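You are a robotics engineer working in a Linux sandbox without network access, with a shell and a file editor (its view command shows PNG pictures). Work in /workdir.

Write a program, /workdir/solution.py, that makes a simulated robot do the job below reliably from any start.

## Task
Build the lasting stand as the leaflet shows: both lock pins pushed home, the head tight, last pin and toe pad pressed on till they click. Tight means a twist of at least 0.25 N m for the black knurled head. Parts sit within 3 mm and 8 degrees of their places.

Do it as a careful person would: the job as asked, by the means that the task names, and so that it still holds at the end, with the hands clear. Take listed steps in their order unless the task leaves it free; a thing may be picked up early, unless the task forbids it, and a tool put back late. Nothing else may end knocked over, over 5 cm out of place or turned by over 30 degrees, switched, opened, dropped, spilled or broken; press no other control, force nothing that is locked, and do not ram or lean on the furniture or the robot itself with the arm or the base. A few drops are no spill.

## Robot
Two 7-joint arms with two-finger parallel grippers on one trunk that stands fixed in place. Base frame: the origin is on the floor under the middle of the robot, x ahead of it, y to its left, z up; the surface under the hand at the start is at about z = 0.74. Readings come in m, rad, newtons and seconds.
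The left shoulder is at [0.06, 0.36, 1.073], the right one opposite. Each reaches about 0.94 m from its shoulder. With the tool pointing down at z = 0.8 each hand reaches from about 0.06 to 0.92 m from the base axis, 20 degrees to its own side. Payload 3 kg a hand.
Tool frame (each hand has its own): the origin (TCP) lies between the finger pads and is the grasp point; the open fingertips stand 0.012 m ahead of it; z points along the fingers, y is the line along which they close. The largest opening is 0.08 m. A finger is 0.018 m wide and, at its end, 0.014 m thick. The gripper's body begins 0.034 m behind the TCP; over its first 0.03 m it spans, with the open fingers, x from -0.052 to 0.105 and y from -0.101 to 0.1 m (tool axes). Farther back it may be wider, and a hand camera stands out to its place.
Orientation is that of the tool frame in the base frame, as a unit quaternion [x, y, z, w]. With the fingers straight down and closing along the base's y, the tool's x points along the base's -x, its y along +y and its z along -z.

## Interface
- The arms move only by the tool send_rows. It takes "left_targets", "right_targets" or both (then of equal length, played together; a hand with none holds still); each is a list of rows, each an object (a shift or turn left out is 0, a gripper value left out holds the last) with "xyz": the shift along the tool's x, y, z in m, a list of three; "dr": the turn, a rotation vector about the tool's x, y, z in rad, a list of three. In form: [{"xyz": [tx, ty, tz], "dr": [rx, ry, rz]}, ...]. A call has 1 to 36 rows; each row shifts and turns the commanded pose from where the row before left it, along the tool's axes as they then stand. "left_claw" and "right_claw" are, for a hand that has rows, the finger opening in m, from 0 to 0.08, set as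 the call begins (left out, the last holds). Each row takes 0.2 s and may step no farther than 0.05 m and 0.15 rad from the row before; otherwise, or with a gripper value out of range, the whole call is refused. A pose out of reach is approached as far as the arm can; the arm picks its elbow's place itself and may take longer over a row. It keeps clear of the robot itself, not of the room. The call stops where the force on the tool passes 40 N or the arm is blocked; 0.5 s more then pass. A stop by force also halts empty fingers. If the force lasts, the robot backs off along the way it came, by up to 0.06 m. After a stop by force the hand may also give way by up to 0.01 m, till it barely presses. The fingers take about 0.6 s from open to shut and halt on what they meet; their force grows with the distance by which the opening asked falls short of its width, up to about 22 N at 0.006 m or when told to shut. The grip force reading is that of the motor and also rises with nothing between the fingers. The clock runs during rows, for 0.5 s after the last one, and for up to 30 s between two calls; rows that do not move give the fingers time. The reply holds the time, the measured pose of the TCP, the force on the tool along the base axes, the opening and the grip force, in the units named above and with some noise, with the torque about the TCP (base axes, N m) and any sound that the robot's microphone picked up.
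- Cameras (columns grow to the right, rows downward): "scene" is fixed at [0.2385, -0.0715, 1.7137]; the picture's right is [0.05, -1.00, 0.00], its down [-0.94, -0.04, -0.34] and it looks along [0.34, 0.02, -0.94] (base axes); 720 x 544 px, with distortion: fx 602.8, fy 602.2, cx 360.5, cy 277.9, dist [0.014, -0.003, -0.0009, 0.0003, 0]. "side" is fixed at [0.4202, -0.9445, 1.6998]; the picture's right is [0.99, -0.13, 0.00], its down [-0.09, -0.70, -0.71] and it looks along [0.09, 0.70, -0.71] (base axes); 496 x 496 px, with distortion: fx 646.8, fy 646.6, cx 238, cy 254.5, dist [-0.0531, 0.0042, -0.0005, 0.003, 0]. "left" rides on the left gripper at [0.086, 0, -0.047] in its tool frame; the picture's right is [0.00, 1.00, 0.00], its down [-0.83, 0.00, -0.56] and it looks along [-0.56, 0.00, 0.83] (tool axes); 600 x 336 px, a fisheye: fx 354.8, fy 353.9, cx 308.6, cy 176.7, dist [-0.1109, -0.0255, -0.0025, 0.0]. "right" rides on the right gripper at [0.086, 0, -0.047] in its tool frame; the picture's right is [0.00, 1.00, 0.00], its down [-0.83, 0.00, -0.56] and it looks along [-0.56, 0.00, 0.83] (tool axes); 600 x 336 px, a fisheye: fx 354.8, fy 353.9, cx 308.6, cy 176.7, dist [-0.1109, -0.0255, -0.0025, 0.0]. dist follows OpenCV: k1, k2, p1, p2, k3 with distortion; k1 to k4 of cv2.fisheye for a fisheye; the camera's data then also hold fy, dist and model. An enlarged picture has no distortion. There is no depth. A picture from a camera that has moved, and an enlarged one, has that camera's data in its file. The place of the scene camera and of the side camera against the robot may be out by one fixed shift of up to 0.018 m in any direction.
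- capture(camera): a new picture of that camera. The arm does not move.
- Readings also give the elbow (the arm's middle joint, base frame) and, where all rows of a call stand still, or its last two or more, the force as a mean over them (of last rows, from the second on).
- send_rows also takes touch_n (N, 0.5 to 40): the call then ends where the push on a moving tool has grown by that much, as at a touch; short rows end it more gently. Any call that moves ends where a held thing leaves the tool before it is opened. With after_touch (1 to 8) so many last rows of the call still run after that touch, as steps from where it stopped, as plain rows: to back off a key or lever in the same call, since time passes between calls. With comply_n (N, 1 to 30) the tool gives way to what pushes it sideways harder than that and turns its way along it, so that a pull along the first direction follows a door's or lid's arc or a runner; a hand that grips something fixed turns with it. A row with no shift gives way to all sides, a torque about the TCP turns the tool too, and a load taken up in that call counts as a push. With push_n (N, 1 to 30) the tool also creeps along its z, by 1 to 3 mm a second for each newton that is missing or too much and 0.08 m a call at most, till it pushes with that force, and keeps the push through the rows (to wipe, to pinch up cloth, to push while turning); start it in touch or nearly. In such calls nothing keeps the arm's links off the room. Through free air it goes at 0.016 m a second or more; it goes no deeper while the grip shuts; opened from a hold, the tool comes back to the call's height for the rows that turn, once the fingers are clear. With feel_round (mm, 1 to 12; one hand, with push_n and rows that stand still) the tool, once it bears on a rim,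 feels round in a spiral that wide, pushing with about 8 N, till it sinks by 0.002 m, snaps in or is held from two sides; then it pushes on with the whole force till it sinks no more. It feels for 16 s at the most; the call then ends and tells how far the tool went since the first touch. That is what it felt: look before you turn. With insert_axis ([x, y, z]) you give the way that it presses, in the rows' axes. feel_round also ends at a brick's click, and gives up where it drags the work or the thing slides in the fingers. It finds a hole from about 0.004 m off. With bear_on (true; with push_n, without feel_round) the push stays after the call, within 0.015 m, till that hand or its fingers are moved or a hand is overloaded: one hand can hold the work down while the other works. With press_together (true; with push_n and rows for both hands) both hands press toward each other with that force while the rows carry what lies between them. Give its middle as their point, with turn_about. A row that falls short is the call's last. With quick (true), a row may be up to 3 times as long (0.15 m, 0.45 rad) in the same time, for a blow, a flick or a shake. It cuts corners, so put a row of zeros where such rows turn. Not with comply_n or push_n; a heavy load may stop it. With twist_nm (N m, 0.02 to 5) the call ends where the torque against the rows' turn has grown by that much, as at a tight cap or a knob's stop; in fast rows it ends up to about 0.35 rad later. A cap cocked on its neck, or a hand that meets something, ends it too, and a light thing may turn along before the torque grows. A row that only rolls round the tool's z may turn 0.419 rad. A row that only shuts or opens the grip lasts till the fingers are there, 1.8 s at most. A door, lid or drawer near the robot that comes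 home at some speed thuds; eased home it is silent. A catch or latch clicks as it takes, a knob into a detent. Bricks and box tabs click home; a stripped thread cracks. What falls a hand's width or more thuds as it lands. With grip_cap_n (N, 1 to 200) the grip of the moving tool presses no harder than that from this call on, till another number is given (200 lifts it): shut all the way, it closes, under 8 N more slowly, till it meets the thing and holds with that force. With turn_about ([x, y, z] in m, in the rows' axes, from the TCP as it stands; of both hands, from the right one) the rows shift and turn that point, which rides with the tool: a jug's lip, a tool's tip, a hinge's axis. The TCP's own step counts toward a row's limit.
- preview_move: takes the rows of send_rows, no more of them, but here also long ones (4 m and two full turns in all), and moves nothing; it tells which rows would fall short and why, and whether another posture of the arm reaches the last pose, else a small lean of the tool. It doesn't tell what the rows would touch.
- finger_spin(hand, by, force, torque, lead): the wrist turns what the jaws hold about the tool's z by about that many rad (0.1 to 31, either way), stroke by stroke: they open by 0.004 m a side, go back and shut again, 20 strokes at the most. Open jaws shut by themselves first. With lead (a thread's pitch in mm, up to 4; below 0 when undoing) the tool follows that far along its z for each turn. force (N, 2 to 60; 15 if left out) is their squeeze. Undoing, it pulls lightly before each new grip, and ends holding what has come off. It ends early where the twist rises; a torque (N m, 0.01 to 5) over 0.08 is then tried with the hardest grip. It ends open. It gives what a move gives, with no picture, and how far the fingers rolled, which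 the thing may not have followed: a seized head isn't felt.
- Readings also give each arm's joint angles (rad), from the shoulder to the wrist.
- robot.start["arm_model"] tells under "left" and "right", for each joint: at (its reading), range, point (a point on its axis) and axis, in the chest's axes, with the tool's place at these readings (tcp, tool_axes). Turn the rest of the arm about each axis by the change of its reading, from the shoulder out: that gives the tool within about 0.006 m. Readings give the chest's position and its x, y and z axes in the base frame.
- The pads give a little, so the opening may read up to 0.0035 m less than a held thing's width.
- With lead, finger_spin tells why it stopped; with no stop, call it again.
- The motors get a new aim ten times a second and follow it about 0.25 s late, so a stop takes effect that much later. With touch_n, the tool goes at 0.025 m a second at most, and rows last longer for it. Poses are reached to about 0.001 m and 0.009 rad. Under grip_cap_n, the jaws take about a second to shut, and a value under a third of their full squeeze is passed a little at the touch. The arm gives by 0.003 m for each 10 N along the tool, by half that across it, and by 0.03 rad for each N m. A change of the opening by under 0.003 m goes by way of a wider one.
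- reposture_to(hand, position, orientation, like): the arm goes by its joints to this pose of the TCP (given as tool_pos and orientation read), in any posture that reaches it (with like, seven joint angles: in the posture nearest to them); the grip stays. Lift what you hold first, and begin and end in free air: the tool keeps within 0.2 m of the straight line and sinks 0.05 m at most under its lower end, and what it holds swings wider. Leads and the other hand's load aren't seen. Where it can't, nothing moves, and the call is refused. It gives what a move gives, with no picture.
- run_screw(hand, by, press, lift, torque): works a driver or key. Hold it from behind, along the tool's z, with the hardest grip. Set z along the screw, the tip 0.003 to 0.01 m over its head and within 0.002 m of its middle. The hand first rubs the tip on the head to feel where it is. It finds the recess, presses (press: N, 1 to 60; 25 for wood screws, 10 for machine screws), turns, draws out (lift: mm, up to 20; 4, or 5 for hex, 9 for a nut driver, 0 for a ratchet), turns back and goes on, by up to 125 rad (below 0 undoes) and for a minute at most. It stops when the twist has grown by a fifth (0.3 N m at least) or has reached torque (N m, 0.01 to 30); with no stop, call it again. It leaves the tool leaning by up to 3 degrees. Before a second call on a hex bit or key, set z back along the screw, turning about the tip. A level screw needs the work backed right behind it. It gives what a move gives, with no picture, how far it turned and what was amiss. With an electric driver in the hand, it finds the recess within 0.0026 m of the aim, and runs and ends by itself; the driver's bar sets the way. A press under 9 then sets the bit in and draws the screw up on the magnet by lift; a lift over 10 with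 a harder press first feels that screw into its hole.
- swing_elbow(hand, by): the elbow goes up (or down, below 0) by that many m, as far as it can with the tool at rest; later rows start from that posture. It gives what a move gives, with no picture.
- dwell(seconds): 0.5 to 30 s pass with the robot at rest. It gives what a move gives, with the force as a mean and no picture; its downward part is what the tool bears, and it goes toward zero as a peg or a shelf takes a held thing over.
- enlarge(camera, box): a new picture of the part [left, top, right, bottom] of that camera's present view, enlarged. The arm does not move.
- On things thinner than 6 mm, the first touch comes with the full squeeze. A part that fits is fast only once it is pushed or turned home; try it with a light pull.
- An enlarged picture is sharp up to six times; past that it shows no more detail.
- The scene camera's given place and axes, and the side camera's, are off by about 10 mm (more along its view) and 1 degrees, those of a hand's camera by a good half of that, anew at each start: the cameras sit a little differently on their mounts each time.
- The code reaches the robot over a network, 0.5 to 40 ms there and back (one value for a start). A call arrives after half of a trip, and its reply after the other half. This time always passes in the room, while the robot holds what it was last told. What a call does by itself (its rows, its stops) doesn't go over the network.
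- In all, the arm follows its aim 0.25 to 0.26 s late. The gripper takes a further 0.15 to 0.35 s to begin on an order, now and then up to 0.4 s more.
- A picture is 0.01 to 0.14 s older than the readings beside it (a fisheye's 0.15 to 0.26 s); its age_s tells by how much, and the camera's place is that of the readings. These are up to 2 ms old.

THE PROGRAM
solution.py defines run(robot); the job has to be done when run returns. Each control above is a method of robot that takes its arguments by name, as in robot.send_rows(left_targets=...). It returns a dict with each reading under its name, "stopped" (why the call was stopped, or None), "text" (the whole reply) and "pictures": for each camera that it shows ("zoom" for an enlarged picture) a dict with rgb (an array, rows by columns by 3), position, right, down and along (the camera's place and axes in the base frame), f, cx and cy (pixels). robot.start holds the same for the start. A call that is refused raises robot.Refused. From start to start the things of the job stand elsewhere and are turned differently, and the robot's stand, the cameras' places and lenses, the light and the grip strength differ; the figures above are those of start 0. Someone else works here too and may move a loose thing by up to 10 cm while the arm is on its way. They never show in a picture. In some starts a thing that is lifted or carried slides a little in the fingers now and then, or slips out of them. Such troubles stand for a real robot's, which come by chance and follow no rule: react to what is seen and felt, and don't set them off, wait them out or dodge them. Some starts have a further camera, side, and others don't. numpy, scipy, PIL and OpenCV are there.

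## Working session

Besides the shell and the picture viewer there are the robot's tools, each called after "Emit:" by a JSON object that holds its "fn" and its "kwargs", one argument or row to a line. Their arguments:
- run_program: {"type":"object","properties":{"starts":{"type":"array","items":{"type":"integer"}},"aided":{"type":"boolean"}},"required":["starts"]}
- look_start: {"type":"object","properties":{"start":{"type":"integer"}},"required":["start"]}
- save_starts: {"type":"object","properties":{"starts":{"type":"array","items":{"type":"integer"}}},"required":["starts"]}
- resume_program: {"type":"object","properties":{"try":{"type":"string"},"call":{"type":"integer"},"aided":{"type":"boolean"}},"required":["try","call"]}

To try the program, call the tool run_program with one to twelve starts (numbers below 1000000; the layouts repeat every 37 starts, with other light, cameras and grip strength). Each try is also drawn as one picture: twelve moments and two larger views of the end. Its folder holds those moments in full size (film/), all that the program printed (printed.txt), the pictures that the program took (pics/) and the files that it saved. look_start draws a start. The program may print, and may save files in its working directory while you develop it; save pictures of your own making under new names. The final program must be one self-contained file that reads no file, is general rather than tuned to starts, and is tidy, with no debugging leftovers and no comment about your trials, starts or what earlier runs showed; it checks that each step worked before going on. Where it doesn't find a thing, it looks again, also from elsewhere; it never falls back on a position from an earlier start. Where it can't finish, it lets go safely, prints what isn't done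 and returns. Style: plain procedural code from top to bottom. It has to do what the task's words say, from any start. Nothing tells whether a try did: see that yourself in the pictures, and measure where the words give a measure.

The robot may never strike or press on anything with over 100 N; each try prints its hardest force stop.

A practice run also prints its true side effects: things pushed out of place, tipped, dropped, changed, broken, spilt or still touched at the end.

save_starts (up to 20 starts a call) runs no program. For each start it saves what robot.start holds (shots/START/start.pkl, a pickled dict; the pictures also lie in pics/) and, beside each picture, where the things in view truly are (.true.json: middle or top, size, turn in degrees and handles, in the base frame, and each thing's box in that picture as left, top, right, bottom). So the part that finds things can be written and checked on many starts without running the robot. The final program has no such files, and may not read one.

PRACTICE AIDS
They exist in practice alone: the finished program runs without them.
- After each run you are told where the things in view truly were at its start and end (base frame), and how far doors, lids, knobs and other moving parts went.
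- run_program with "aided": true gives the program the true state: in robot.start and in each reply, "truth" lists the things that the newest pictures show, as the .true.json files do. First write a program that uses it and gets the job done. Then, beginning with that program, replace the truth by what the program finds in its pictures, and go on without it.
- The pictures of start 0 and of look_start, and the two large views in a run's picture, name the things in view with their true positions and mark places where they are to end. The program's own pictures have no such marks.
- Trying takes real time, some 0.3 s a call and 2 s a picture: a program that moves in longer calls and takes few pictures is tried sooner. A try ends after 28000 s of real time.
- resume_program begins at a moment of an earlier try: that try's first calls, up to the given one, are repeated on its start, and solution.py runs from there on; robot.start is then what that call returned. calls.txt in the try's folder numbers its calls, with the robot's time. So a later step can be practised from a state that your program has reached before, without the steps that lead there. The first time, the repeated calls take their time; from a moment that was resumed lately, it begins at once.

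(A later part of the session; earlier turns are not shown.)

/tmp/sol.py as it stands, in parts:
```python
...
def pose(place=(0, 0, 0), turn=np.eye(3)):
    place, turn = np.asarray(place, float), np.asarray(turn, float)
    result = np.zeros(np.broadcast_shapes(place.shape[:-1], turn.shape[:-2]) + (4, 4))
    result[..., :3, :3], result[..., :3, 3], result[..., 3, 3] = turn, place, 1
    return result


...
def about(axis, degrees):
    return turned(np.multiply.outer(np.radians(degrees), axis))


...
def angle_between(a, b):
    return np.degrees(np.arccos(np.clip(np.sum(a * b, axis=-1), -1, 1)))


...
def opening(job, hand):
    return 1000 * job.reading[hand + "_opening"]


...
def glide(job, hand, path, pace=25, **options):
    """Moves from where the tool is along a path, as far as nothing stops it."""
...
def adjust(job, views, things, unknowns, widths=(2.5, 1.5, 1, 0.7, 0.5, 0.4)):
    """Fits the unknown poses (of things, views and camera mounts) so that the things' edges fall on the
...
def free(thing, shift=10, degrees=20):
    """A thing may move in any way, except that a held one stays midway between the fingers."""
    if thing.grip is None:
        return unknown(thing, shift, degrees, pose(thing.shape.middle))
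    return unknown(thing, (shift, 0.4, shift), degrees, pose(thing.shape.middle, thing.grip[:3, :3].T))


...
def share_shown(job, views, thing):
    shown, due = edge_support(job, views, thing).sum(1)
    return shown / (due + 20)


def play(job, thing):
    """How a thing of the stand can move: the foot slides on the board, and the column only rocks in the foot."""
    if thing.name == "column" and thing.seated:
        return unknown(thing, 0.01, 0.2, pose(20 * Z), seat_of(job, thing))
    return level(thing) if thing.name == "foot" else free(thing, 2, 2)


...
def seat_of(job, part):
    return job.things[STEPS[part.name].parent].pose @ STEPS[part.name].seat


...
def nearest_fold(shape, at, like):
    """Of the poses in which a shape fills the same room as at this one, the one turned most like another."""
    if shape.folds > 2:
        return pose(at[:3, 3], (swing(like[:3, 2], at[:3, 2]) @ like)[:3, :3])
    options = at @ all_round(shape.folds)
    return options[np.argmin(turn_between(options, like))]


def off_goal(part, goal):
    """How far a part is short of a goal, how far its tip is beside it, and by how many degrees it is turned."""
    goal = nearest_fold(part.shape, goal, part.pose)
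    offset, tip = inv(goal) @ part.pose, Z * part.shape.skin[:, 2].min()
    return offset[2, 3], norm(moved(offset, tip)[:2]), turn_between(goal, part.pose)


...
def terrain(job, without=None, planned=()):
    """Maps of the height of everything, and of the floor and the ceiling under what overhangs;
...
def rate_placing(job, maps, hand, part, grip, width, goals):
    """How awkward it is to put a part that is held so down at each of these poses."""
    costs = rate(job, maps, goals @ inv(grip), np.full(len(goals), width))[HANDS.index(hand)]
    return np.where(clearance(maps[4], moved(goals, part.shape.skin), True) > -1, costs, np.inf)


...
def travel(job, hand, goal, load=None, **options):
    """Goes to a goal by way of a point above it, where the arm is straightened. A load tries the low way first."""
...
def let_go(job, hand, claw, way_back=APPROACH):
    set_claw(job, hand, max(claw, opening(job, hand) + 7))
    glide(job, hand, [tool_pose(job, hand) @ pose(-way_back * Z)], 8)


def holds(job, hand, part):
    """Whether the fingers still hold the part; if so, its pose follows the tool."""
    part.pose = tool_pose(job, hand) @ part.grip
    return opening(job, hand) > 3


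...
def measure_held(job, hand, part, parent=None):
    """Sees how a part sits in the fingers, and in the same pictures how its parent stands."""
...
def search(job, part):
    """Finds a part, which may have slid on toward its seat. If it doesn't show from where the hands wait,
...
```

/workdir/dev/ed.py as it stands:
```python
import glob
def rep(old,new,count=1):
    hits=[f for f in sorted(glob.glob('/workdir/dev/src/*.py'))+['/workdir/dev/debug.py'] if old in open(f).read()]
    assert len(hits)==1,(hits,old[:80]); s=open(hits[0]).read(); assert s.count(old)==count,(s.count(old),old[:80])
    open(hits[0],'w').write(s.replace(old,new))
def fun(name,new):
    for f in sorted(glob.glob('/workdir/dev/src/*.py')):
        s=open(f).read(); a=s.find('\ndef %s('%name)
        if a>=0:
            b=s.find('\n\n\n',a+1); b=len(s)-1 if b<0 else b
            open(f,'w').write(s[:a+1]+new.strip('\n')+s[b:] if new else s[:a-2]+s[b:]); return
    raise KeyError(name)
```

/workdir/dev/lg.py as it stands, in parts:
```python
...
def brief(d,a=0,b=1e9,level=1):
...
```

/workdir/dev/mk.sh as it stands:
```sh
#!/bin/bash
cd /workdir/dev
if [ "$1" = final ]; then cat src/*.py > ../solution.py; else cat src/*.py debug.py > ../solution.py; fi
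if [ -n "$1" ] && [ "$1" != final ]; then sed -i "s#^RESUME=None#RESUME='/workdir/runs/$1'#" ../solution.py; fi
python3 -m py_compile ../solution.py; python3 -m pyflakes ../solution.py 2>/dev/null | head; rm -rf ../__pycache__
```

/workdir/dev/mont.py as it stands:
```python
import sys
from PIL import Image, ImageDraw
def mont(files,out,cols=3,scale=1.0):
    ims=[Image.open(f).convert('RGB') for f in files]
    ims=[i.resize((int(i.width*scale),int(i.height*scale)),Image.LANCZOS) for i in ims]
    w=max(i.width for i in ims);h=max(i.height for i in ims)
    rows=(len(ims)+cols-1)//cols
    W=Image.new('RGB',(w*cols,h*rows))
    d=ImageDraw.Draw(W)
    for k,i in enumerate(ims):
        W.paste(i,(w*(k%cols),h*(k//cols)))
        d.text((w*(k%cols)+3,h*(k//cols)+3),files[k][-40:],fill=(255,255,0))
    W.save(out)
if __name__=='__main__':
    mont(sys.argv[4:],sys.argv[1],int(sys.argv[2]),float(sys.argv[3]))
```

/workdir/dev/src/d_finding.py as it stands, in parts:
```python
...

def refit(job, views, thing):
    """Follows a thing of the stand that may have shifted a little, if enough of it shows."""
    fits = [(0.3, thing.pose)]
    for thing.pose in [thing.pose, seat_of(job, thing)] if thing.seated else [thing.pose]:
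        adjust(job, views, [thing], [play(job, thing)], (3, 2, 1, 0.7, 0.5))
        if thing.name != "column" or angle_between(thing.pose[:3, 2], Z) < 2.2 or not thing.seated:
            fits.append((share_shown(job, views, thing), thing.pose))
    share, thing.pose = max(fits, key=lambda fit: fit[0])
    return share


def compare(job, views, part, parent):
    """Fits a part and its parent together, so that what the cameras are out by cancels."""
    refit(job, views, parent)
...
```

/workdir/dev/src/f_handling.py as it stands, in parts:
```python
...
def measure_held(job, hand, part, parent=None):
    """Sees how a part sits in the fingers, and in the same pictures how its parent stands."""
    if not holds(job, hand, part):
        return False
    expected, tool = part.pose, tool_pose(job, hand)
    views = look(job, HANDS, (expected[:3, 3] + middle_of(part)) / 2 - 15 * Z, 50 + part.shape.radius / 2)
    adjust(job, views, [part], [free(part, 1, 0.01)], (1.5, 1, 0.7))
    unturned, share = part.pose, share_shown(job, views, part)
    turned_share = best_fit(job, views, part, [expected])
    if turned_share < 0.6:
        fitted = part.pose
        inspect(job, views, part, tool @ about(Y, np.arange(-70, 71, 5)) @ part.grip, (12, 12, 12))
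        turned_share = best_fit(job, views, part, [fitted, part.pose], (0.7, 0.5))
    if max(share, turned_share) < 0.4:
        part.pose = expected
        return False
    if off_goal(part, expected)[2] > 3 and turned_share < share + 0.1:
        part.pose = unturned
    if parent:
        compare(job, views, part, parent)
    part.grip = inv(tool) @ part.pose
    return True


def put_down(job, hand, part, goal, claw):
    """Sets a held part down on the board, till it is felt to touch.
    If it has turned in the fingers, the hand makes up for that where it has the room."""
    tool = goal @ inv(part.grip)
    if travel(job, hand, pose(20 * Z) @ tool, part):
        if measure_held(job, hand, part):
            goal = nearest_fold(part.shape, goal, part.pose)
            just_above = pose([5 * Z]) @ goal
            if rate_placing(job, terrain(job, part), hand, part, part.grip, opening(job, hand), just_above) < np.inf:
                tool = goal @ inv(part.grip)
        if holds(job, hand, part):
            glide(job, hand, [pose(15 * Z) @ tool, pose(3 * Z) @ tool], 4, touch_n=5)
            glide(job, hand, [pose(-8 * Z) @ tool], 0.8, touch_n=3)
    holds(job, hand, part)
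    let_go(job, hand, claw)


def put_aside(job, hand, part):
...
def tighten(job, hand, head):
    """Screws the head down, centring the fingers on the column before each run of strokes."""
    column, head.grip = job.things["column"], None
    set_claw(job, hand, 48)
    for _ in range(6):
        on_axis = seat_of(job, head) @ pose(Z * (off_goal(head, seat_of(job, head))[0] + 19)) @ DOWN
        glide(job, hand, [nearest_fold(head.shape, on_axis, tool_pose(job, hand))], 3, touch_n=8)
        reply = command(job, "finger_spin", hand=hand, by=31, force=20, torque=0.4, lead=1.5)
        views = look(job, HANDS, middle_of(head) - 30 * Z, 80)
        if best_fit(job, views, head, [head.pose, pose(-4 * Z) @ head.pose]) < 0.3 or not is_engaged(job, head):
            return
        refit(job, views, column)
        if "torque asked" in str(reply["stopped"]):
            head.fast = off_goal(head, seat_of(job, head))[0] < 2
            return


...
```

Emit:
{"fn": "run_program", "kwargs": {
  "starts": [121,123,118,126,137,145]
}}

```text
start 121: the program ran to its end; ended at 1274 s after 675 calls; force stops 0; side effects: none; picture: runs/030_start121/film.png
truly, at the start (base frame, m): steel column middle [0.557, 0.314, 0.823], turned -89.0 degrees; red lock pin middle [0.625, -0.12, 0.765], turned -90.0 degrees; yellow tack holder middle [0.63, 0.342, 0.765], turned -90.0 degrees; brass height ring middle [0.7, 0.373, 0.76], turned 162.0 degrees; blue toe arm middle [0.56, 0.158, 0.775], turned 69.0 degrees; square toe post middle [0.79, -0.13, 0.801], turned -90.0 degrees; white lock pin middle [0.62, -0.19, 0.765], turned -90.0 degrees; black knurled head middle [0.629, -0.328, 0.758], turned 5.0 degrees; steel last pin middle [0.79, -0.23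, 0.792], turned -90.0 degrees; rubber toe pad middle [0.731, -0.269, 0.763], turned 77.0 degrees; black heel top piece middle [0.807, -0.357, 0.759], turned 0.0 degrees; stand kit board middle [0.705, 0.07, 0.759], turned -90.0 degrees; orange heel lift middle [0.803, -0.438, 0.758], turned 0.0 degrees; green cast foot middle [0.725, 0.071, 0.785], turned -90.0 degrees; left-foot cork filler middle [0.914, -0.356, 0.757], turned 0.0 degrees; cream heel lift middle [0.883, -0.438, 0.758], turned 0.0 degrees
truly, at the end (base frame, m): steel column middle [0.726, 0.115, 0.846], turned -91.0 degrees; red lock pin middle [0.707, 0.116, 0.8], turned -90.0 degrees; yellow tack holder middle [0.727, 0.151, 0.868], turned -92.0 degrees; brass height ring middle [0.726, 0.113, 0.872], turned -75.0 degrees; blue toe arm middle [0.723, 0.041, 0.898], turned -92.0 degrees; square toe post middle [0.721, -0.037, 0.928], turned -92.0 degrees; white lock pin middle [0.702, -0.036, 0.902], turned -93.0 degrees; black knurled head middle [0.726, 0.113, 0.916], turned -23.0 degrees; steel last pin middle [0.726, 0.112, 0.95], turned -75.0 degrees; rubber toe pad middle [0.721, -0.039, 0.977], turned 88.0 degrees
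The stand is built.

start 123: the program ran to its end; ended at 1600 s after 683 calls; force stops 0; side effects: none; picture: runs/030_start123/film.png
truly, at the start (base frame, m): steel column middle [0.679, 0.418, 0.823], turned 170.0 degrees; red lock pin middle [0.475, -0.12, 0.765], turned -90.0 degrees; yellow tack holder middle [0.402, 0.377, 0.765], turned -35.0 degrees; brass height ring middle [0.528, 0.215, 0.76], turned -168.0 degrees; blue toe arm middle [0.453, 0.067, 0.775], turned -90.0 degrees; square toe post middle [0.64, -0.13, 0.801], turned -90.0 degrees; white lock pin middle [0.47, -0.19, 0.765], turned -90.0 degrees; black knurled head middle [0.369, -0.179, 0.756], turned -67.0 degrees; steel last pin middle [0.64, -0.23, 0.792], turned -90.0 degrees; rubber toe pad middle [0.368, -0.033, 0.749], turned 16.0 degrees; green cast foot middle [0.575, 0.071, 0.785], turned -90.0 degrees; stand kit board middle [0.555, 0.07, 0.759], turned -90.0 degrees; black heel top piece middle [0.657, -0.357, 0.759], turned 0.0 degrees
truly, at the end (base frame, m): steel column middle [0.576, 0.114, 0.846], turned -92.0 degrees; red lock pin middle [0.557, 0.116, 0.8], turned -92.0 degrees; yellow tack holder middle [0.578, 0.15, 0.868], turned -92.0 degrees; brass height ring middle [0.576, 0.113, 0.872], turned -13.0 degrees; blue toe arm middle [0.574, 0.04, 0.898], turned -92.0 degrees; square toe post middle [0.571, -0.037, 0.928], turned 88.0 degrees; white lock pin middle [0.552, -0.036, 0.902], turned -91.0 degrees; black knurled head middle [0.576, 0.113, 0.916], turned 17.0 degrees; steel last pin middle [0.576, 0.112, 0.95], turned -68.0 degrees; rubber toe pad middle [0.571, -0.039, 0.977], turned 89.0 degrees; black heel top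 piece middle [0.657, -0.357, 0.759], turned 0.0 degrees; orange heel lift middle [0.653, -0.438, 0.758], turned 0.0 degrees; cream heel lift middle [0.733, -0.438, 0.758], turned 0.0 degrees; left-foot cork filler middle [0.763, -0.357, 0.757], turned 0.0 degrees
The stand is built.

start 118: the program ran to its end; ended at 1040 s after 732 calls; force stops 0; side effects: none; picture: runs/030_start118/film.png
truly, at the start (base frame, m): steel column middle [0.825, 0.33, 0.823], turned -11.0 degrees; red lock pin middle [0.625, -0.17, 0.765], turned -90.0 degrees; yellow tack holder middle [0.603, 0.233, 0.765], turned 111.0 degrees; brass height ring middle [0.716, 0.397, 0.753], turned -81.0 degrees; blue toe arm middle [0.603, 0.017, 0.775], turned -90.0 degrees; square toe post middle [0.79, -0.18, 0.801], turned -90.0 degrees; white lock pin middle [0.62, -0.24, 0.765], turned -90.0 degrees; black knurled head middle [0.767, -0.128, 0.77], turned -18.0 degrees; steel last pin middle [0.79, -0.28, 0.792], turned -90.0 degrees; rubber toe pad middle [0.875, -0.285, 0.757], turned 75.0 degrees; black heel top piece middle [0.808, -0.407, 0.759], turned 0.0 degrees; stand kit board middle [0.705, 0.02, 0.759], turned -90.0 degrees; green cast foot middle [0.725, 0.021, 0.785], turned -90.0 degrees; orange heel lift middle [0.803, -0.488, 0.758], turned 0.0 degrees; left-foot cork filler middle [0.914, -0.406, 0.757], turned 0.0 degrees
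truly, at the end (base frame, m): steel column middle [0.726, 0.064, 0.846], turned 90.0 degrees; red lock pin middle [0.705, 0.066, 0.799], turned -92.0 degrees; yellow tack holder middle [0.726, 0.101, 0.868], turned -90.0 degrees; brass height ring middle [0.726, 0.064, 0.872], turned 99.0 degrees; blue toe arm middle [0.726, -0.01, 0.898], turned -91.0 degrees; square toe post middle [0.726, -0.088, 0.928], turned -91.0 degrees; white lock pin middle [0.706, -0.086, 0.902], turned -92.0 degrees; black knurled head middle [0.726, 0.063, 0.916], turned 98.0 degrees; steel last pin middle [0.727, 0.062, 0.95], turned -62.0 degrees; rubber toe pad middle [0.726, -0.089, 0.977], turned 89.0 degrees
The stand is built.

start 126: the program ran to its end; ended at 879 s after 590 calls; force stops 0; side effects: none; picture: runs/030_start126/film.png
truly, at the start (base frame, m): steel column middle [0.542, 0.477, 0.823], turned -38.0 degrees; red lock pin middle [0.475, -0.07, 0.765], turned -90.0 degrees; yellow tack holder middle [0.39, 0.409, 0.761], turned 118.0 degrees; brass height ring middle [0.662, 0.46, 0.76], turned 146.0 degrees; blue toe arm middle [0.445, 0.233, 0.775], turned -91.0 degrees; square toe post middle [0.64, -0.08, 0.801], turned -90.0 degrees; white lock pin middle [0.47, -0.14, 0.765], turned -90.0 degrees; black knurled head middle [0.567, -0.029, 0.77], turned -14.0 degrees; steel last pin middle [0.64, -0.18, 0.792], turned -90.0 degrees; rubber toe pad middle [0.534, -0.263, 0.757], turned 142.0 degrees; stand kit board middle [0.555, 0.12, 0.759], turned -90.0 degrees; green cast foot middle [0.575, 0.121, 0.785], turned -90.0 degrees
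truly, at the end (base frame, m): steel column middle [0.576, 0.164, 0.846], turned -90.0 degrees; red lock pin middle [0.556, 0.165, 0.799], turned -89.0 degrees; yellow tack holder middle [0.576, 0.2, 0.868], turned -90.0 degrees; brass height ring middle [0.576, 0.163, 0.872], turned -171.0 degrees; blue toe arm middle [0.576, 0.09, 0.898], turned -90.0 degrees; square toe post middle [0.576, 0.012, 0.928], turned -90.0 degrees; white lock pin middle [0.557, 0.013, 0.902], turned -89.0 degrees; black knurled head middle [0.576, 0.163, 0.916], turned -148.0 degrees; steel last pin middle [0.577, 0.162, 0.95], turned -146.0 degrees; rubber toe pad middle [0.577, 0.011, 0.977], turned 90.0 degrees; black heel top piece middle [0.657, -0.307, 0.759], turned 0.0 degrees; orange heel lift middle [0.653, -0.388, 0.758], turned 0.0 degrees; cream heel lift middle [0.733, -0.388, 0.758], turned 0.0 degrees; left-foot cork filler middle [0.763, -0.307, 0.757], turned 0.0 degrees
The stand is built.

start 137: the program ran to its end; ended at 851 s after 610 calls; force stops 0; side effects: none; picture: runs/030_start137/film.png
truly, at the start (base frame, m): steel column middle [0.583, 0.302, 0.823], turned -108.0 degrees; red lock pin middle [0.625, -0.22, 0.765], turned -90.0 degrees; yellow tack holder middle [0.69, 0.305, 0.765], turned 112.0 degrees; brass height ring middle [0.838, 0.095, 0.76], turned -87.0 degrees; blue toe arm middle [0.533, 0.059, 0.767], turned -91.0 degrees; square toe post middle [0.79, -0.23, 0.801], turned -90.0 degrees; white lock pin middle [0.62, -0.29, 0.765], turned -90.0 degrees; black knurled head middle [0.871, -0.125, 0.763], turned 74.0 degrees; steel last pin middle [0.79, -0.33, 0.792], turned -90.0 degrees; rubber toe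 pad middle [0.701, -0.22, 0.763], turned 15.0 degrees; green cast foot middle [0.725, -0.029, 0.785], turned -90.0 degrees; stand kit board middle [0.705, -0.03, 0.759], turned -90.0 degrees
truly, at the end (base frame, m): steel column middle [0.725, 0.014, 0.846], turned 90.0 degrees; red lock pin middle [0.705, 0.015, 0.799], turned -89.0 degrees; yellow tack holder middle [0.725, 0.051, 0.868], turned -90.0 degrees; brass height ring middle [0.725, 0.014, 0.872], turned -41.0 degrees; blue toe arm middle [0.724, -0.06, 0.898], turned -91.0 degrees; square toe post middle [0.724, -0.138, 0.928], turned -90.0 degrees; white lock pin middle [0.705, -0.137, 0.902], turned -91.0 degrees; black knurled head middle [0.725, 0.013, 0.916], turned -10.0 degrees; steel last pin middle [0.725, 0.012, 0.95], turned -47.0 degrees; rubber toe pad middle [0.724, -0.139, 0.977], turned -88.0 degrees
The stand is built.

start 145: the program ran to its end; ended at 867 s after 601 calls; force stops 0; side effects: none; picture: runs/030_start145/film.png
truly, at the start (base frame, m): steel column middle [0.647, 0.274, 0.823], turned 144.0 degrees; red lock pin middle [0.675, -0.12, 0.765], turned -90.0 degrees; yellow tack holder middle [0.84, 0.396, 0.765], turned 80.0 degrees; brass height ring middle [0.756, 0.238, 0.76], turned -100.0 degrees; blue toe arm middle [0.619, 0.092, 0.775], turned 58.0 degrees; square toe post middle [0.84, -0.13, 0.801], turned -90.0 degrees; white lock pin middle [0.67, -0.19, 0.765], turned -90.0 degrees; black knurled head middle [0.933, -0.265, 0.758], turned -88.0 degrees; steel last pin middle [0.84, -0.23, 0.792], turned -90.0 degrees; rubber toe pad middle [0.679, -0.255, 0.763], turned 116.0 degrees; green cast foot middle [0.775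, 0.071, 0.785], turned -90.0 degrees; stand kit board middle [0.755, 0.07, 0.759], turned -90.0 degrees
truly, at the end (base frame, m): steel column middle [0.776, 0.113, 0.846], turned 91.0 degrees; red lock pin middle [0.756, 0.114, 0.799], turned -88.0 degrees; yellow tack holder middle [0.775, 0.15, 0.868], turned -88.0 degrees; brass height ring middle [0.776, 0.112, 0.872], turned 152.0 degrees; blue toe arm middle [0.778, 0.039, 0.898], turned -89.0 degrees; square toe post middle [0.778, -0.038, 0.928], turned -89.0 degrees; white lock pin middle [0.76, -0.038, 0.902], turned -88.0 degrees; black knurled head middle [0.777, 0.112, 0.916], turned 31.0 degrees; steel last pin middle [0.777, 0.111, 0.95], turned -144.0 degrees; rubber toe pad middle [0.779, -0.039, 0.977], turned -88.0 degrees
The stand is built.
```

```bash
cd /workdir; cat > dev/lg2.py <<'E'
# only the moves that were not plain
import sys,re,glob,os
from lg import brief
for d in sorted(glob.glob('/workdir/runs/%s*'%sys.argv[1])):
    print('==',os.path.basename(d))
    for l in brief(d).split('\n'):
        n=len(re.findall(r'\d\d \d\d\[',l)); odd=re.search('SLIP|FAIL|False|HELD|LOST|ASIDE|NO PLAN|inspect|thud|limit|CRASH|NOT HOME|locate|fixture|block',l) or l.count('finger')>3
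        if odd or n>5: print(re.sub(r'\|[RW] \[[^]]*\] \d\d','',l))
        elif 'PRESS' in l or 'DOWN' in l or 'NOT' in l: print(' '.join(l.split()[:3]),*re.findall(r'DOWN|PRESS|NOT . \[\S+|(?<=True\|). \[\S+',l))
E
cd dev; python3 lg2.py 030
```

```text
== 030_start118
194 holder left [0 29.2 15] w24 5>5:pick False 07|inspect holder 45 [-117 164 12]|
316 arm left [0 -66.1 17.8] w22 10>10:82 74[50.5 4.2 0.5]|81 76[39.9 0.5 0.4]|80 77[23 0.5 0.5]|l 3 |81 70[17.2 0.8 0.4]|l sank|81 78[2.1 0.9 3.8]|HOME arm [2.1 0.3 3.7] 95|NO PLAN head|
379 head right DOWN
431 head left [-0 0 19] w37 0>0:86 73[20.6 2.3 0.8]|85 67[8.6 1.3 0.2]|85 71[8.5 1 0.2]|l 4 |85 73[4.9 0.7 0.4]|l sank|85 79[-0.9 2.2 1.3]|finger l None op 57.3 17.10|finger l None op 57.8 15.71|finger l None op 56.0 12.57|finger l TIGHT op 57.4 7.80|HOME head [0.6 0.5 0.3] 87|
744 last pin right [-0 -0.5 36] w10 -10>-10:pick False 63|
819 post right [0 0 68] w14 -0>-0:89 90[49.8 3.6 0.8]|89 89[39.8 1.9 0.6]|84 88[39.7 3.9 1.6]|89 89[39.3 2.8 1.2]|82 89[38.8 3.1 1.3]|89 90[39.5 4.6 2.2]|86 89[38.7 3.2 1]|SLIDE FAILED post|85 off|r 3 |PUT ASIDE post|
== 030_start121
328 head right DOWN [0 7.5 18] w37 59>-35:travel False right [-0.2 0.2 -1.4] joints [1.1 1 -0.3 1.4 2.6 -0.5 -1.6] dev [-0.3 0.1 0.4 -0.7 2.6 -0.5 -2.7]|
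377 head left [-0 0 19] w37 -1>1:85 72[18.6 1 1.7]|84 68[9 0.4 0.3]|l 4 |84 72[5.6 0.7 0.4]|l sank|85 74[0.1 1.4 0.5]|finger l None op 55.6 17.98|finger l None op 55.6 15.71|finger l None op 56.8 15.85|finger l None op 56.8 13.44|finger l None op 57.9 12.57|finger l None op 57.4 12.58|NOT HOME head [-0.2 0.2 0.4] 86|
844 head left NOT R [2.7
998 red pin PRESS R [0.7
1072 post right [0 0 68] w14 0>0:90 49[50 2.2 1.9]|88 56[40.7 1.3 1.4]|86 56[39.7 0.5 0.3]|r 5 |88 54[39.3 2.2 1.5]|r None|87 57[39.2 2.7 2.8]|88 55[39.2 0.5 0.8]|r 7 |86 78[35.9 8 2.9]|89 89[40.1 2 0.9]|87 89[38.6 0.6 0.2]|r 8 |84 88[0.2 1.8 1]|HOME post [0.1 0.6 0.4] 82|
1153 white pin NOT W [6.5
1201 white pin PRESS W [1
== 030_start123
342 head right [0 0 19] w37 -1>-0:87 67[20 1.8 0.4]|87 69[8.1 1 0.4]|r 4 |86 72[5.6 0.7 0.1]|r sank|85 75[0.1 2.5 1.3]|finger r None op 55.6 19.02|finger r None op 55.6 15.71|finger r None op 55.6 15.71|finger r None op 57.4 12.57|finger r None op 57.4 12.57|finger r None op 57.6 15.71|NOT HOME head [0.7 0.3 0.7] 87|
797 head left [0 0 19] w37 -1>-0:85 76[-9.2 0.5 0.2]|86 77[-9.3 0.5 0.3]|finger l None op 56.7 16.58|finger l None op 58.1 15.71|finger l None op 57.6 15.71|finger l None op 57.6 12.57|finger l None op 57.6 15.71|finger l None op 57.6 12.57|NOT HOME head [0.9 0.2 0.8] 85|
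1248 head left NOT R [2.9
1345 red pin PRESS R [0.8
1471 white pin NOT W [2.3
1521 white pin PRESS W [1
== 030_start126
51 head left DOWN
229 holder right DOWN
803 pad right [0 5.5 14.5] w30 -14>6:84 85[24.5 0.8 2.3]|81 84[11.8 0.1 0.6]|r 5 snap|81 82[-0.5 2.4 0.6]|NOT HOME pad [-0.5 4.6 0.6] 80|
== 030_start137
inspect head 29 [-120 -306 4]|
48 head right DOWN
702 white pin NOT W [6.1
745 white pin PRESS W [1.1
771 pad right [0 1.6 17.9] w30 -11>-10:r SLIP thud|travel False right [-9.9 -38.1 9.3] joints [0.3 0.4 -0.1 1.7 0.1 1 -0.7] dev [-0 -0 -0.1 0 0.2 0.1 -1]|
== 030_start145
48 ring left DOWN
372 head right DOWN
413 head right DOWN
817 pad right [-0 -6.5 17] w30 10>10:85 86[22.1 1.9 2.3]|85 83[12.8 3.1 2.4]|84 84[12.1 1.4 1.1]|87 87[9.5 0.6 0.4]|r 5 |86 86[7.1 0.7 0.7]|r sank snap|85 84[0.1 0.3 1.3]|HOME pad [-0.7 0.1 1.8] 79|
```

```bash
cd /workdir/runs; awk '$1>=819 && $1<=890' 030_start118/log.txt | tail -n +6| cut -c1-150 | head -14;  awk '$2>=835 && $2<=870' 030_start118/calls.txt | tr '\n' ';' | sed 's/ s send_rows//g; s/ s enlarge/e/g'; echo; awk '$1>=1072 && $1<=1110' 030_start121/log.txt | cut -c1-150; grep -h -i -E "twist|rolled|stroke" 0[01]*/printed.txt 0[01]*/log.txt | cut -c1-250 | sed 's/[0-9.]\+/N/g' | sort | uniq -c | sort -rn | head -8; python3 ../dev/mont.py /tmp/m.png 2 0.7 $(ls 030_start121/v_109*post.jpg | head -1) $(ls 030_start118/v_08[45]*post.jpg | head -3)
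```

```text
  819 PLAN post right seat [ 0.  0. 68.] w14 -0>-0 [16. 16.]
  834   pick True 0.84 op 13.90
  840   held sh 0.89 0.90 slid [-1.8 -0.3  0.5] [-0.2 -0.2 -0.6] off [49.8  3.6  0.8] F [ 0.3 -0.5 -1.2]
  846   held sh 0.89 0.89 slid [ 0.  -0.1  0.4] [-0.1 -0.3  0.1] off [39.8  1.9  0.6] F [-0.1  0.9 -0.9]
  849   held sh 0.84 0.88 slid [ 1.5 -0.   0.2] [0.7 1.6 0.8] off [39.7  3.9  1.6] F [-0.8  0.3 -1.5]
  855   held sh 0.89 0.89 slid [-1.6  0.1 -0.1] [-0.5 -1.1 -0.6] off [39.3  2.8  1.2] F [ 0.6 -0.6 -1.7]
  859   held sh 0.82 0.89 slid [ 1.2 -0.   0.2] [0.6 1.3 0.6] off [38.8  3.1  1.3] F [-0.4 -0.9 -1. ]
  864   held sh 0.89 0.90 slid [-1.2 -0.  -0.6] [-0.7 -1.7 -1. ] off [39.5  4.6  2.2] F [ 0.   0.4 -1.1]
  866   held sh 0.86 0.89 slid [1.1 0.  0.7] [0.2 0.9 0.5] off [38.7  3.2  1. ] F [-0.1 -0.8 -2. ]
  866   SLIDE FAILED post
  871   held sh 0.85  slid [-4.9  0.4 -0.1] [-0.2  0.  -1.5] off  F [ 0.1  0.2 -2.2]
  876      send_r r 3 stopped in row 7 (right hand F [0.5 0.3 0.8] op 13.8 
  880   PUT ASIDE post
  887 locate post [-127 -166   48] z[-0. -0.  1.] 0.80
536 837.0;537 840.4;538 840.5e;539 840.5e;540 842.7;541 844.0;542 845.2;543 846.5;544 846.6e;545 846.6e;546 848.1;547 849.5;548 849.5e;549 849.6e;550 851.1;551 852.5;552 853.8;553 855.0;554 855.0e;555 855.1e;556 856.6;557 857.9;558 859.3;559 859.3e;560 859.4e;561 861.1;562 862.3;563 863.4;564 864.6;565 864.6e;566 864.7e;567 866.4;568 866.5e;569 866.5e;570 868.2;
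 1072 locate last pin [  0  -1 197] z[0. 0. 1.] 0.84
 1072 HOME last pin [0.  0.1 0.6] 0.89 True real 1240
 1072 HOME red pin [0.9 0.9 2.3] 0.83 False real 1243
 1072 locate post [  64 -246   48] z[-0. -0.  1.] 0.79
 1072 PLAN post right seat [ 0.  0. 68.] w14 0>0 [16. 16.]
 1086   pick True 0.84 op 13.70
 1091   held sh 0.90 0.49 slid [1.5 0.3 1.4] [-0.1 -0.9 -0.8] off [50.   2.2  1.9] F [ 0.3  0.3 -1.2]
 1097   held sh 0.88 0.56 slid [-0.   0.1 -0.4] [ 0.1  0.2 -0.1] off [40.7  1.3  1.4] F [-1.1  0.6 -1.1]
 1099   held sh 0.86 0.56 slid [-0.3 -0.   0.3] [-0.1  0.  -0.1] off [39.7  0.5  0.3] F [ 0.9 -0.4  1.5]
 1101      send_r r 5 stopped in row 6 (right hand F [-0.6  0.1 -0.4] op 13.7 
 1101   held sh 0.88 0.54 slid [ 0.1 -0.   0.5] [-0.1 -0.3  0.1] off [39.3  2.2  1.5] F [-0.6  0.1 -0.4]
      1 {'stopped': 'the twist at the wrist rose to the torque asked for', 'time_s': N, 'chest position': [-N, -N, N], 'chest axes': [[N, N, N], [N, N, N], [N, N, N]], 'fingers rolled': N, 'strokes': N, 'pictures': {}}
      1 strokes: N
      1 stopped: the twist at the wrist rose to the torque asked for
      1 spin N [  N  -N N] F [N, -N, N] M [-N, N, N] op N N ['fingers rolled: N', 'strokes: N']
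      1 spin N [  N   N N] F [N, -N, N] M [-N, -N, N] op N N ['fingers rolled: N', 'strokes: N', 'stopped: the twist at the wrist rose to the torque asked for']
      1 spin N [  N   -N N] F [N, N, N] M [-N, -N, -N] op N N ['fingers rolled: N', 'strokes: N']
      1 fingers rolled: Ngrep: 0[01]*/log.txt: No such file or directory
```

View /tmp/m.png

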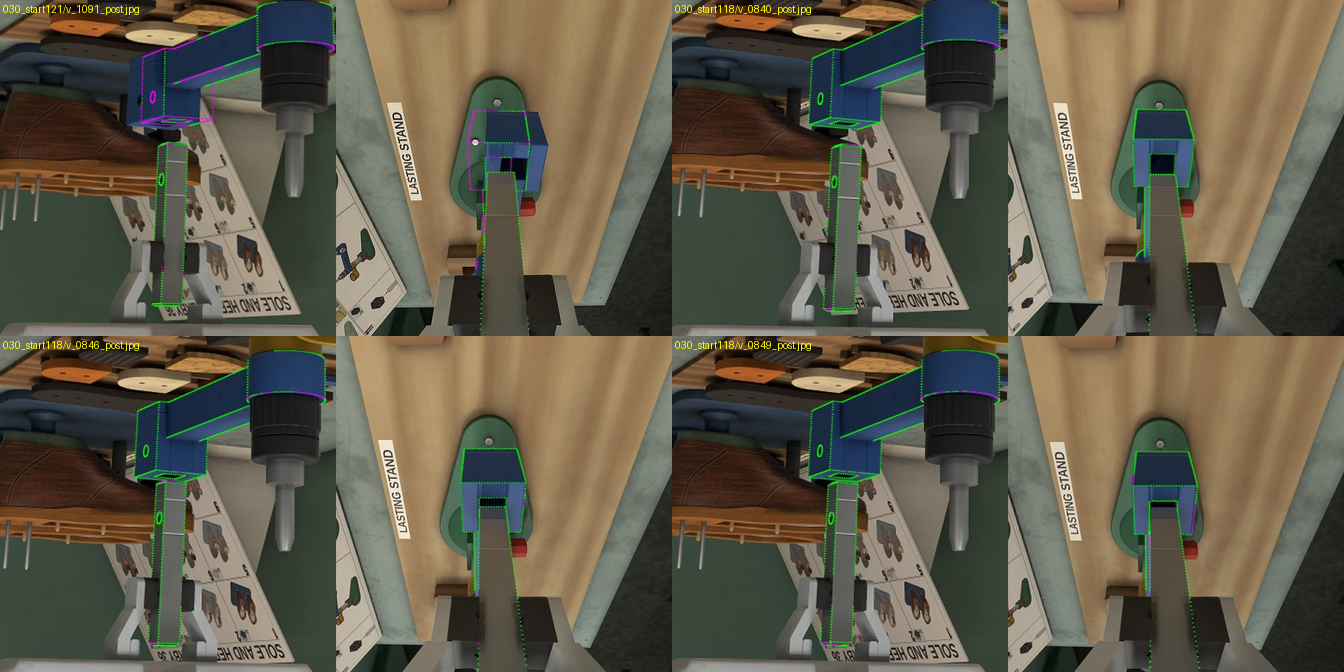

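```bash
cd /workdir/runs; ls 030_start118/pics | grep -E '^54[45]'; cat 030_start118/pics/545*.json | head -c 600; python3 - <<'E'
import cv2,glob,numpy as np
o=[]
for t,c in (('0846','545'),('0849','549')):
    a=cv2.imread('030_start118/v_%s_post.jpg'%t)[190:310,660:780]; o.append(cv2.resize(a,(400,400),interpolation=cv2.INTER_CUBIC))
    f=glob.glob('030_start118/pics/%s*.png'%c)
    if f:
        b=cv2.imread(f[0]); k=max(b.shape)/480; o.append(cv2.resize(b[int(190*k):int(310*k),int(180*k):int(300*k)],(400,400),interpolation=cv2.INTER_CUBIC))
cv2.imwrite('/tmp/m.png',np.hstack(o))
E
grep -h -E "^spin|rolled" 0[01]*/printed.txt | cut -c1-200 | head; for d in 02[2-9]* 030*; do echo $d $(grep finger $d/log.txt | awk '{print $NF}' | cut -d. -f1); done | awk 'NF>1'
```

```text
544_zoom.json
544_zoom.png
spin 255.9 [  1.   -1.2 181.4] F [1.3, 0.9, 0.0] M [-0.01, -0.01, -0.04] op 0.0565 0.1 ['fingers rolled: 16.581', 'strokes: 6']
spin 322.6 [  0.7  -1.2 177.9] F [0.9, -0.5, 0.0] M [-0.03, 0.0, 0.03] op 0.0545 0.0 ['fingers rolled: 16.057', 'strokes: 6']
fingers rolled: 8.133
{'stopped': 'the twist at the wrist rose to the torque asked for', 'time_s': 372.3, 'chest position': [-0.0002, -0.0, 1.0729], 'chest axes': [[1.0, 0.0, 0.0], [0.0, 1.0, 0.0], [0.0, 0.0, 1.0]], 'finge
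spin 372.3 [  0.6   0.1 176.5] F [0.0, -0.5, 0.4] M [-0.02, -0.03, 0.01] op 0.0547 0.0 ['fingers rolled: 8.133', 'strokes: 5', 'stopped: the twist at the wrist rose to the torque asked for']
026_start111 16 15 5
026_start112 18 15 4 0
027_start111 18 15 3 0
027_start113 18 15 4
027_start114 17 16 4
027_start115 20 15 3
029_start116 18 15 5
029_start117 17 15 0 4
029_start120 19 15 3
029_start121 17 15 15 12 7
029_start123 20 15 8
029_start133 17 15 5
030_start118 17 15 12 7
030_start121 17 15 15 13 12 12 16 8
030_start123 19 15 15 12 12 15 16 15 15 12 15 12 11
030_start126 16 15 10
030_start137 18 15 4
030_start145 18 15 4cat: '030_start118/pics/545*.json': No such file or directory
grep: 025_start112/log.txt: No such file or directory
```

View /tmp/m.png

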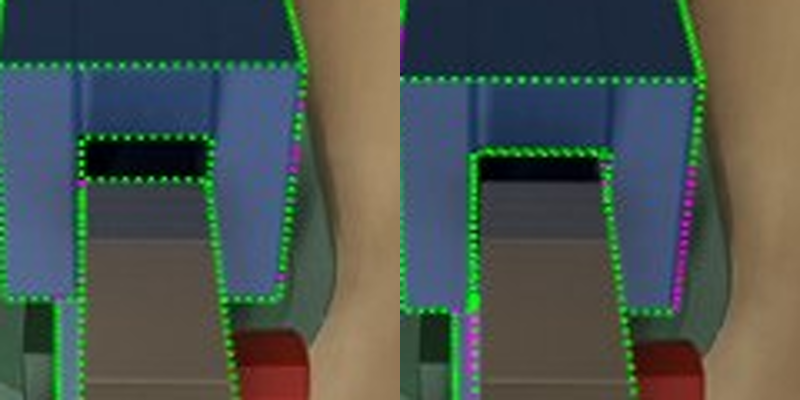

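```bash
cd /workdir; grep finger runs/030_start123/calls.txt | head -4;  grep finger runs/030_start121/calls.txt | head -4; cat > solution.py <<'E'
import numpy as np
def run(robot):
    s=robot.start
    h='left' if s['left_tool_pos'][2]<s['right_tool_pos'][2] else 'right'
    def ang():
        T={t['name']:t for t in robot.capture(camera='left' if h=='right' else 'right')['truth']}
        k=[k for k in T['black knurled head'] if 'turn' in k or 'yaw' in k][0]
        return [T[n][k] for n in ('black knurled head','steel column','green cast foot') if n in T]
    def S(rows,**k): return robot.send_rows(**{h+'_targets':rows},**k)
    print(h,ang())
    r=robot.finger_spin(hand=h,by=31,force=20,torque=0.2,lead=1.5); print([l for l in r['text'].split('\n') if not l.startswith(('left','right','chest'))],ang())
    r=robot.finger_spin(hand=h,by=6,force=20,torque=0.3,lead=1.5); print(r['stopped'],r['fingers rolled'],ang())
    r=robot.finger_spin(hand=h,by=6,force=20,torque=0.35,lead=1.5); print(r['stopped'],r['fingers rolled'],ang())
    r=robot.finger_spin(hand=h,by=6,force=20,torque=0.4,lead=1.5); print([l for l in r['text'].split('\n') if not l.startswith(('left','right','chest'))],ang())
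    S([{'dr':[0,0,-.1]}]*5)
    r=S([{}]*8,**{h+'_claw':0}); print(r[h+'_grip_force'],r[h+'_ft_torque'],r[h+'_joint angles'])
    for k in range(7):
        r=S([{'dr':[0,0,.02]}]*4+[{}]*6); print(r['stopped'],r[h+'_ft_torque'][2],[S([{}]*4)[h+'_ft_torque'][2] for _ in range(4)],ang())
    for tw in (.25,.3,.33,.36,.4):
        S([{}]*6,**{h+'_claw':.046}); S([{'dr':[0,0,-.1]}]*3); S([{}]*8,**{h+'_claw':0})
        r=S([{'dr':[0,0,.02]}]*20,twist_nm=tw); print(tw,str(r['stopped'])[:90],r[h+'_ft_torque'][2],ang())
E
```

```text
329 446.8 s finger_spin
333 512.3 s finger_spin
337 586.7 s finger_spin
341 648.8 s finger_spin
343 479.6 s finger_spin
347 545.0 s finger_spin
351 627.1 s finger_spin
355 692.3 s finger_spin
```

Emit:
{"fn": "resume_program", "kwargs": {
  "try": "030_start123",
  "call": 336,
  "aided": true
}}

```text
start 123: the program ran to its end; ended at 740 s after 78 calls; force stops 0; side effects: jack head is still touched; picture: runs/031_start123/film.png
truly, at the start (base frame, m): steel column middle [0.679, 0.418, 0.823], turned 170.0 degrees; red lock pin middle [0.475, -0.12, 0.765], turned -90.0 degrees; yellow tack holder middle [0.402, 0.377, 0.765], turned -35.0 degrees; brass height ring middle [0.528, 0.215, 0.76], turned -168.0 degrees; blue toe arm middle [0.453, 0.067, 0.775], turned -90.0 degrees; square toe post middle [0.64, -0.13, 0.801], turned -90.0 degrees; white lock pin middle [0.47, -0.19, 0.765], turned -90.0 degrees; black knurled head middle [0.369, -0.179, 0.756], turned -67.0 degrees; steel last pin middle [0.64, -0.23, 0.792], turned -90.0 degrees; rubber toe pad middle [0.368, -0.033, 0.749], turned 16.0 degrees; green cast foot middle [0.575, 0.071, 0.785], turned -90.0 degrees; stand kit board middle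 [0.555, 0.07, 0.759], turned -90.0 degrees; black heel top piece middle [0.657, -0.357, 0.759], turned 0.0 degrees
truly, at the end (base frame, m): steel column middle [0.576, 0.113, 0.845], turned -93.0 degrees; red lock pin middle [0.55, 0.114, 0.799], turned -97.0 degrees; yellow tack holder middle [0.578, 0.15, 0.867], turned -93.0 degrees; brass height ring middle [0.528, 0.215, 0.76], turned -168.0 degrees; blue toe arm middle [0.571, 0.04, 0.885], turned -93.0 degrees; square toe post middle [0.64, -0.13, 0.801], turned -90.0 degrees; white lock pin middle [0.469, -0.19, 0.765], turned -90.0 degrees; black knurled head middle [0.576, 0.113, 0.916], turned 47.0 degrees; steel last pin middle [0.64, -0.23, 0.792], turned -90.0 degrees; rubber toe pad middle [0.368, -0.033, 0.749], turned 16.0 degrees; green cast foot middle [0.575, 0.07, 0.785], turned -91.0 degrees; stand kit board middle [0.555, 0.07, 0.759], turned -90.0 degrees; stand leaflet middle [0.872, 0.174, 0.873], turned -103.0 degrees
right [-142.0, -92.0, -91.0]
['time_s: 543.6', 'fingers rolled: 2.583', 'strokes: 3', 'stopped: the twist at the wrist rose to the torque asked for'] [51.0, -91.0, -91.0]
the twist at the wrist rose to the torque asked for 2.618 [48.0, -92.0, -91.0]
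the twist at the wrist rose to the torque asked for 4.084 [48.0, -92.0, -91.0]
['time_s: 631.3', 'fingers rolled: 1.065', 'strokes: 3', 'stopped: the twist at the wrist rose to the torque asked for'] [47.0, -93.0, -91.0]
30.0 [-0.04, 0.0, 0.05] [0.581, 0.632, 0.199, 1.56, -0.141, 0.969, 0.309]
None 0.38 [0.42, 0.42, 0.34, 0.38] [47.0, -93.0, -91.0]
None 0.29 [0.29, 0.29, 0.29, 0.25] [47.0, -93.0, -91.0]
None 0.2 [0.22, 0.19, 0.21, 0.18] [47.0, -93.0, -91.0]
None 0.12 [0.15, 0.19, 0.11, 0.15] [47.0, -93.0, -91.0]
None 0.03 [0.0, -0.03, -0.03, -0.02] [47.0, -93.0, -91.0]
None 0.1 [0.09, 0.06, 0.08, 0.04] [47.0, -93.0, -91.0]
None 0.49 [0.44, 0.41, 0.47, 0.41] [46.0, -93.0, -91.0]
0.25 stopped in row 14 (right hand): the torque grew by the amount asked; the commanded pose is 0.03 [47.0, -93.0, -91.0]
0.3 stopped in row 17 (right hand): the torque grew by the amount asked; the commanded pose is 0.02 [47.0, -93.0, -91.0]
0.33 stopped in row 18 (right hand): the torque grew by the amount asked; the commanded pose is 0.02 [47.0, -93.0, -91.0]
0.36 stopped in row 18 (right hand): the torque grew by the amount asked; the commanded pose is 0.06 [47.0, -93.0, -91.0]
0.4 stopped in row 18 (right hand): the torque grew by the amount asked; the commanded pose is 0.01 [47.0, -93.0, -91.0]
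```

```bash
cd /workdir/dev; export OMP_NUM_THREADS=1 OPENBLAS_NUM_THREADS=1
python3 - <<'E'
from ed import *
rep('''    for _ in range(6):
        on_axis =''','''    for torque in (0.35, 0.35, 0.35, 0.32, 0.3, 0.3):
        on_axis =''')
rep('torque=0.4, lead','torque=torque, lead')
rep('''"""Screws the head down, centring the fingers on the column before each run of strokes."""''','''"""Screws the head down, centring the fingers on the column before each run of strokes. The twist asked for
    has a margin over the 0.25 N m that the head needs; a smaller one if the fingers keep slipping."""''')
rep('adjust(job, views, [part], [free(part, 1, 0.01)], (1.5, 1, 0.7))','adjust(job, views, [part], [free(part, 1, 0.01), *map(wobble, views)], (1.5, 1, 0.7))')
rep('if off_goal(part, expected)[2] > 3 and turned_share < share + 0.1:','if turned_share < share + (0.1 if off_goal(part, expected)[2] > 3 else 0.01):')
fun('refit','''
def refit(job, views, thing):
    """Follows a thing of the stand that may have shifted a little, if enough of it shows."""
    fits = [(0.3, thing.pose)]
    for thing.pose in [thing.pose, *(seat_of(job, thing) @ about(Z, [0, -4, 4]) if thing.seated else [])]:
        adjust(job, views, [thing], [play(job, thing)], (3, 2, 1, 0.7, 0.5))
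        if thing.name != "column" or angle_between(thing.pose[:3, 2], Z) < 2.2 or not thing.seated:
            fits.append((share_shown(job, views, thing), thing.pose))
        if len(fits) > 2 and max(fit[0] for fit in fits) > 0.7:
            break
    share, thing.pose = max(fits, key=lambda fit: fit[0])
    return share
''')
fun('put_down','''
def put_down(job, hand, part, goal, claw):
    """Sets a held part down on the board, till it is felt to touch.
    If it has turned in the fingers, the hand makes up for that where it has the room."""
    tool = goal @ inv(part.grip)
    travel(job, hand, pose(20 * Z) @ tool, part)
    if measure_held(job, hand, part):
        goal = nearest_fold(part.shape, goal, part.pose)
        just_above = pose([5 * Z]) @ goal
        if rate_placing(job, terrain(job, part), hand, part, part.grip, opening(job, hand), just_above) < np.inf:
            tool = goal @ inv(part.grip)
    if holds(job, hand, part):
        glide(job, hand, [pose(15 * Z) @ tool, pose(3 * Z) @ tool], 4, touch_n=5)
        glide(job, hand, [pose(-8 * Z) @ tool], 0.8, touch_n=3)
    holds(job, hand, part)
    let_go(job, hand, claw)
''')
E
./mk.sh; cd ../runs; awk '$1>=803' 030_start126/log.txt | cut -c1-150 | tail -n +4; awk '$1>=744 && $1<=775' 030_start118/log.txt | cut -c1-150|tail -n +4; awk '$1>=328 && $1<=377' 030_start121/log.txt | cut -c1-200|tail -n +4
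```

```text
  803 locate pad [ -42 -430    2] z[-0.2  0.2  1. ] 0.78
  803 PLAN pad right seat [ 0.   5.5 14.5] w30 -14>6 [16. 16.]
  810    travel True right [ 1.3 -1.1 -0.1] joints [ 0.5  0.4 -0.3  2.4  0.7  0.5 -1.3] dev [ 0.6  0.  -0.6 -0.   0.4  0.1 -0.3]
  815   pick True 0.79 op 29.00
  822   held sh 0.84 0.85 slid [ 0.7  0.  -1.1] [-0.1  0.6  0.2] off [24.5  0.8  2.3] F [ 0.  -0.4 -1.1]
  825   held sh 0.81 0.84 slid [ 0.3  0.1 -0.2] [ 0.4  0.1 -0. ] off [11.8  0.1  0.6] F [-0.1 -0.3  0. ]
  830      send_r r 5 stopped in row 12 (right han heard: snap F [-1.  -1.3  0.2] op 29.0 
  830   held sh 0.81 0.82 slid [ 0.4  0.  -0.2] [0.  0.1 0.1] off [-0.5  2.4  0.6] F [-1.  -1.3  0.2]
  840      repost r  None F [ 0.8 -0.2 -1. ] op 45.8 
  843 locate pad [   2 -154  224] z[-0. -0.  1.] 0.77
  843 NOT HOME pad [-0.5  4.6  0.6] 0.80 True real 997
  843 locate pad [   2 -154  224] z[0. 0. 1.] 0.79
  843 PLAN pad left seat [-0.  0. 12.] w30 1>-1 [16. 16.]
  852      repost l  None F [ 0.1 -0.1  0.4] op 45.8 
  859   pick True 0.89 op 29.00
  859   held sh 0.87 0.84 slid [ 0.2  0.2 -1.2] [ 0.6 -0.1  0.3] off [-0.1  0.3  0.3] F [-1.  -0.4  0.3]
  864      send_r l 18 stopped in row 22 (left hand F [-1.1  0.8  2.1] op 29.0 
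  864   held sh 0.87 0.84 slid [ 0.  0. -0.] [-0.1 -0.  -0.1] off [-0.6  0.4  0.3] F [-1.1  0.8  2.1]
  875      repost l  None F [ 0.   0.2 -0.1] op 46.3 
  878 locate pad [   2 -155  224] z[0. 0. 1.] 0.79
  878 HOME pad [-0.7  2.6  0.3] 0.81 True real 1049
  878 HOME red pin [1.3 1.5 3. ] 0.82 False real 1051
  878 HOME white pin [1.6 1.  3.4] 0.78 False real 1054
  744 fixture leaflet 0.77 [1016.6  165.6]
  744 locate last pin [  64 -346   38] z[0. 0. 1.] 0.76
  744 PLAN last pin right seat [-0.  -0.5 36. ] w10 -10>-10 [16. 16.]
  753      repost r  None F [ 0.9 -0.1 -0.1] op 25.9 
  765   pick False 0.63 op 25.20
  772 locate last pin [  65 -345   38] z[0. 0. 1.] 0.72
  772 fixture leaflet 0.91 [1017.5  164. ]
  772 locate last pin [  65 -345   38] z[0. 0. 1.] 0.74
  772 PLAN last pin right seat [-0.  -0.5 36. ] w10 -10>-10 [16. 16.]
  328 locate head [ -97 -445    4] z[ 0.   1.  -0.1] 0.75
  328 PLAN head right DOWN [ 0.   7.5 18. ] w37 59>-35 [16. 16.]
  342      repost r  None F [ 0.  -0.2  0.2] op 53.0 
  350   pick True 0.74 op 36.60
  360    travel False right [-0.2  0.2 -1.4] joints [ 1.1  1.  -0.3  1.4  2.6 -0.5 -1.6] dev [-0.3  0.1  0.4 -0.7  2.6 -0.5 -2.7]
  373      repost r  None F [0.3 0.2 0.6] op 53.5 
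  377 locate head [-129 -115   16] z[-0.  0.  1.] 0.86
  377 locate head [-129 -115   16] z[-0.  0.  1.] 0.86
  377 PLAN head left seat [-0.  0. 19.] w37 -1>1 [16. 16.]
```

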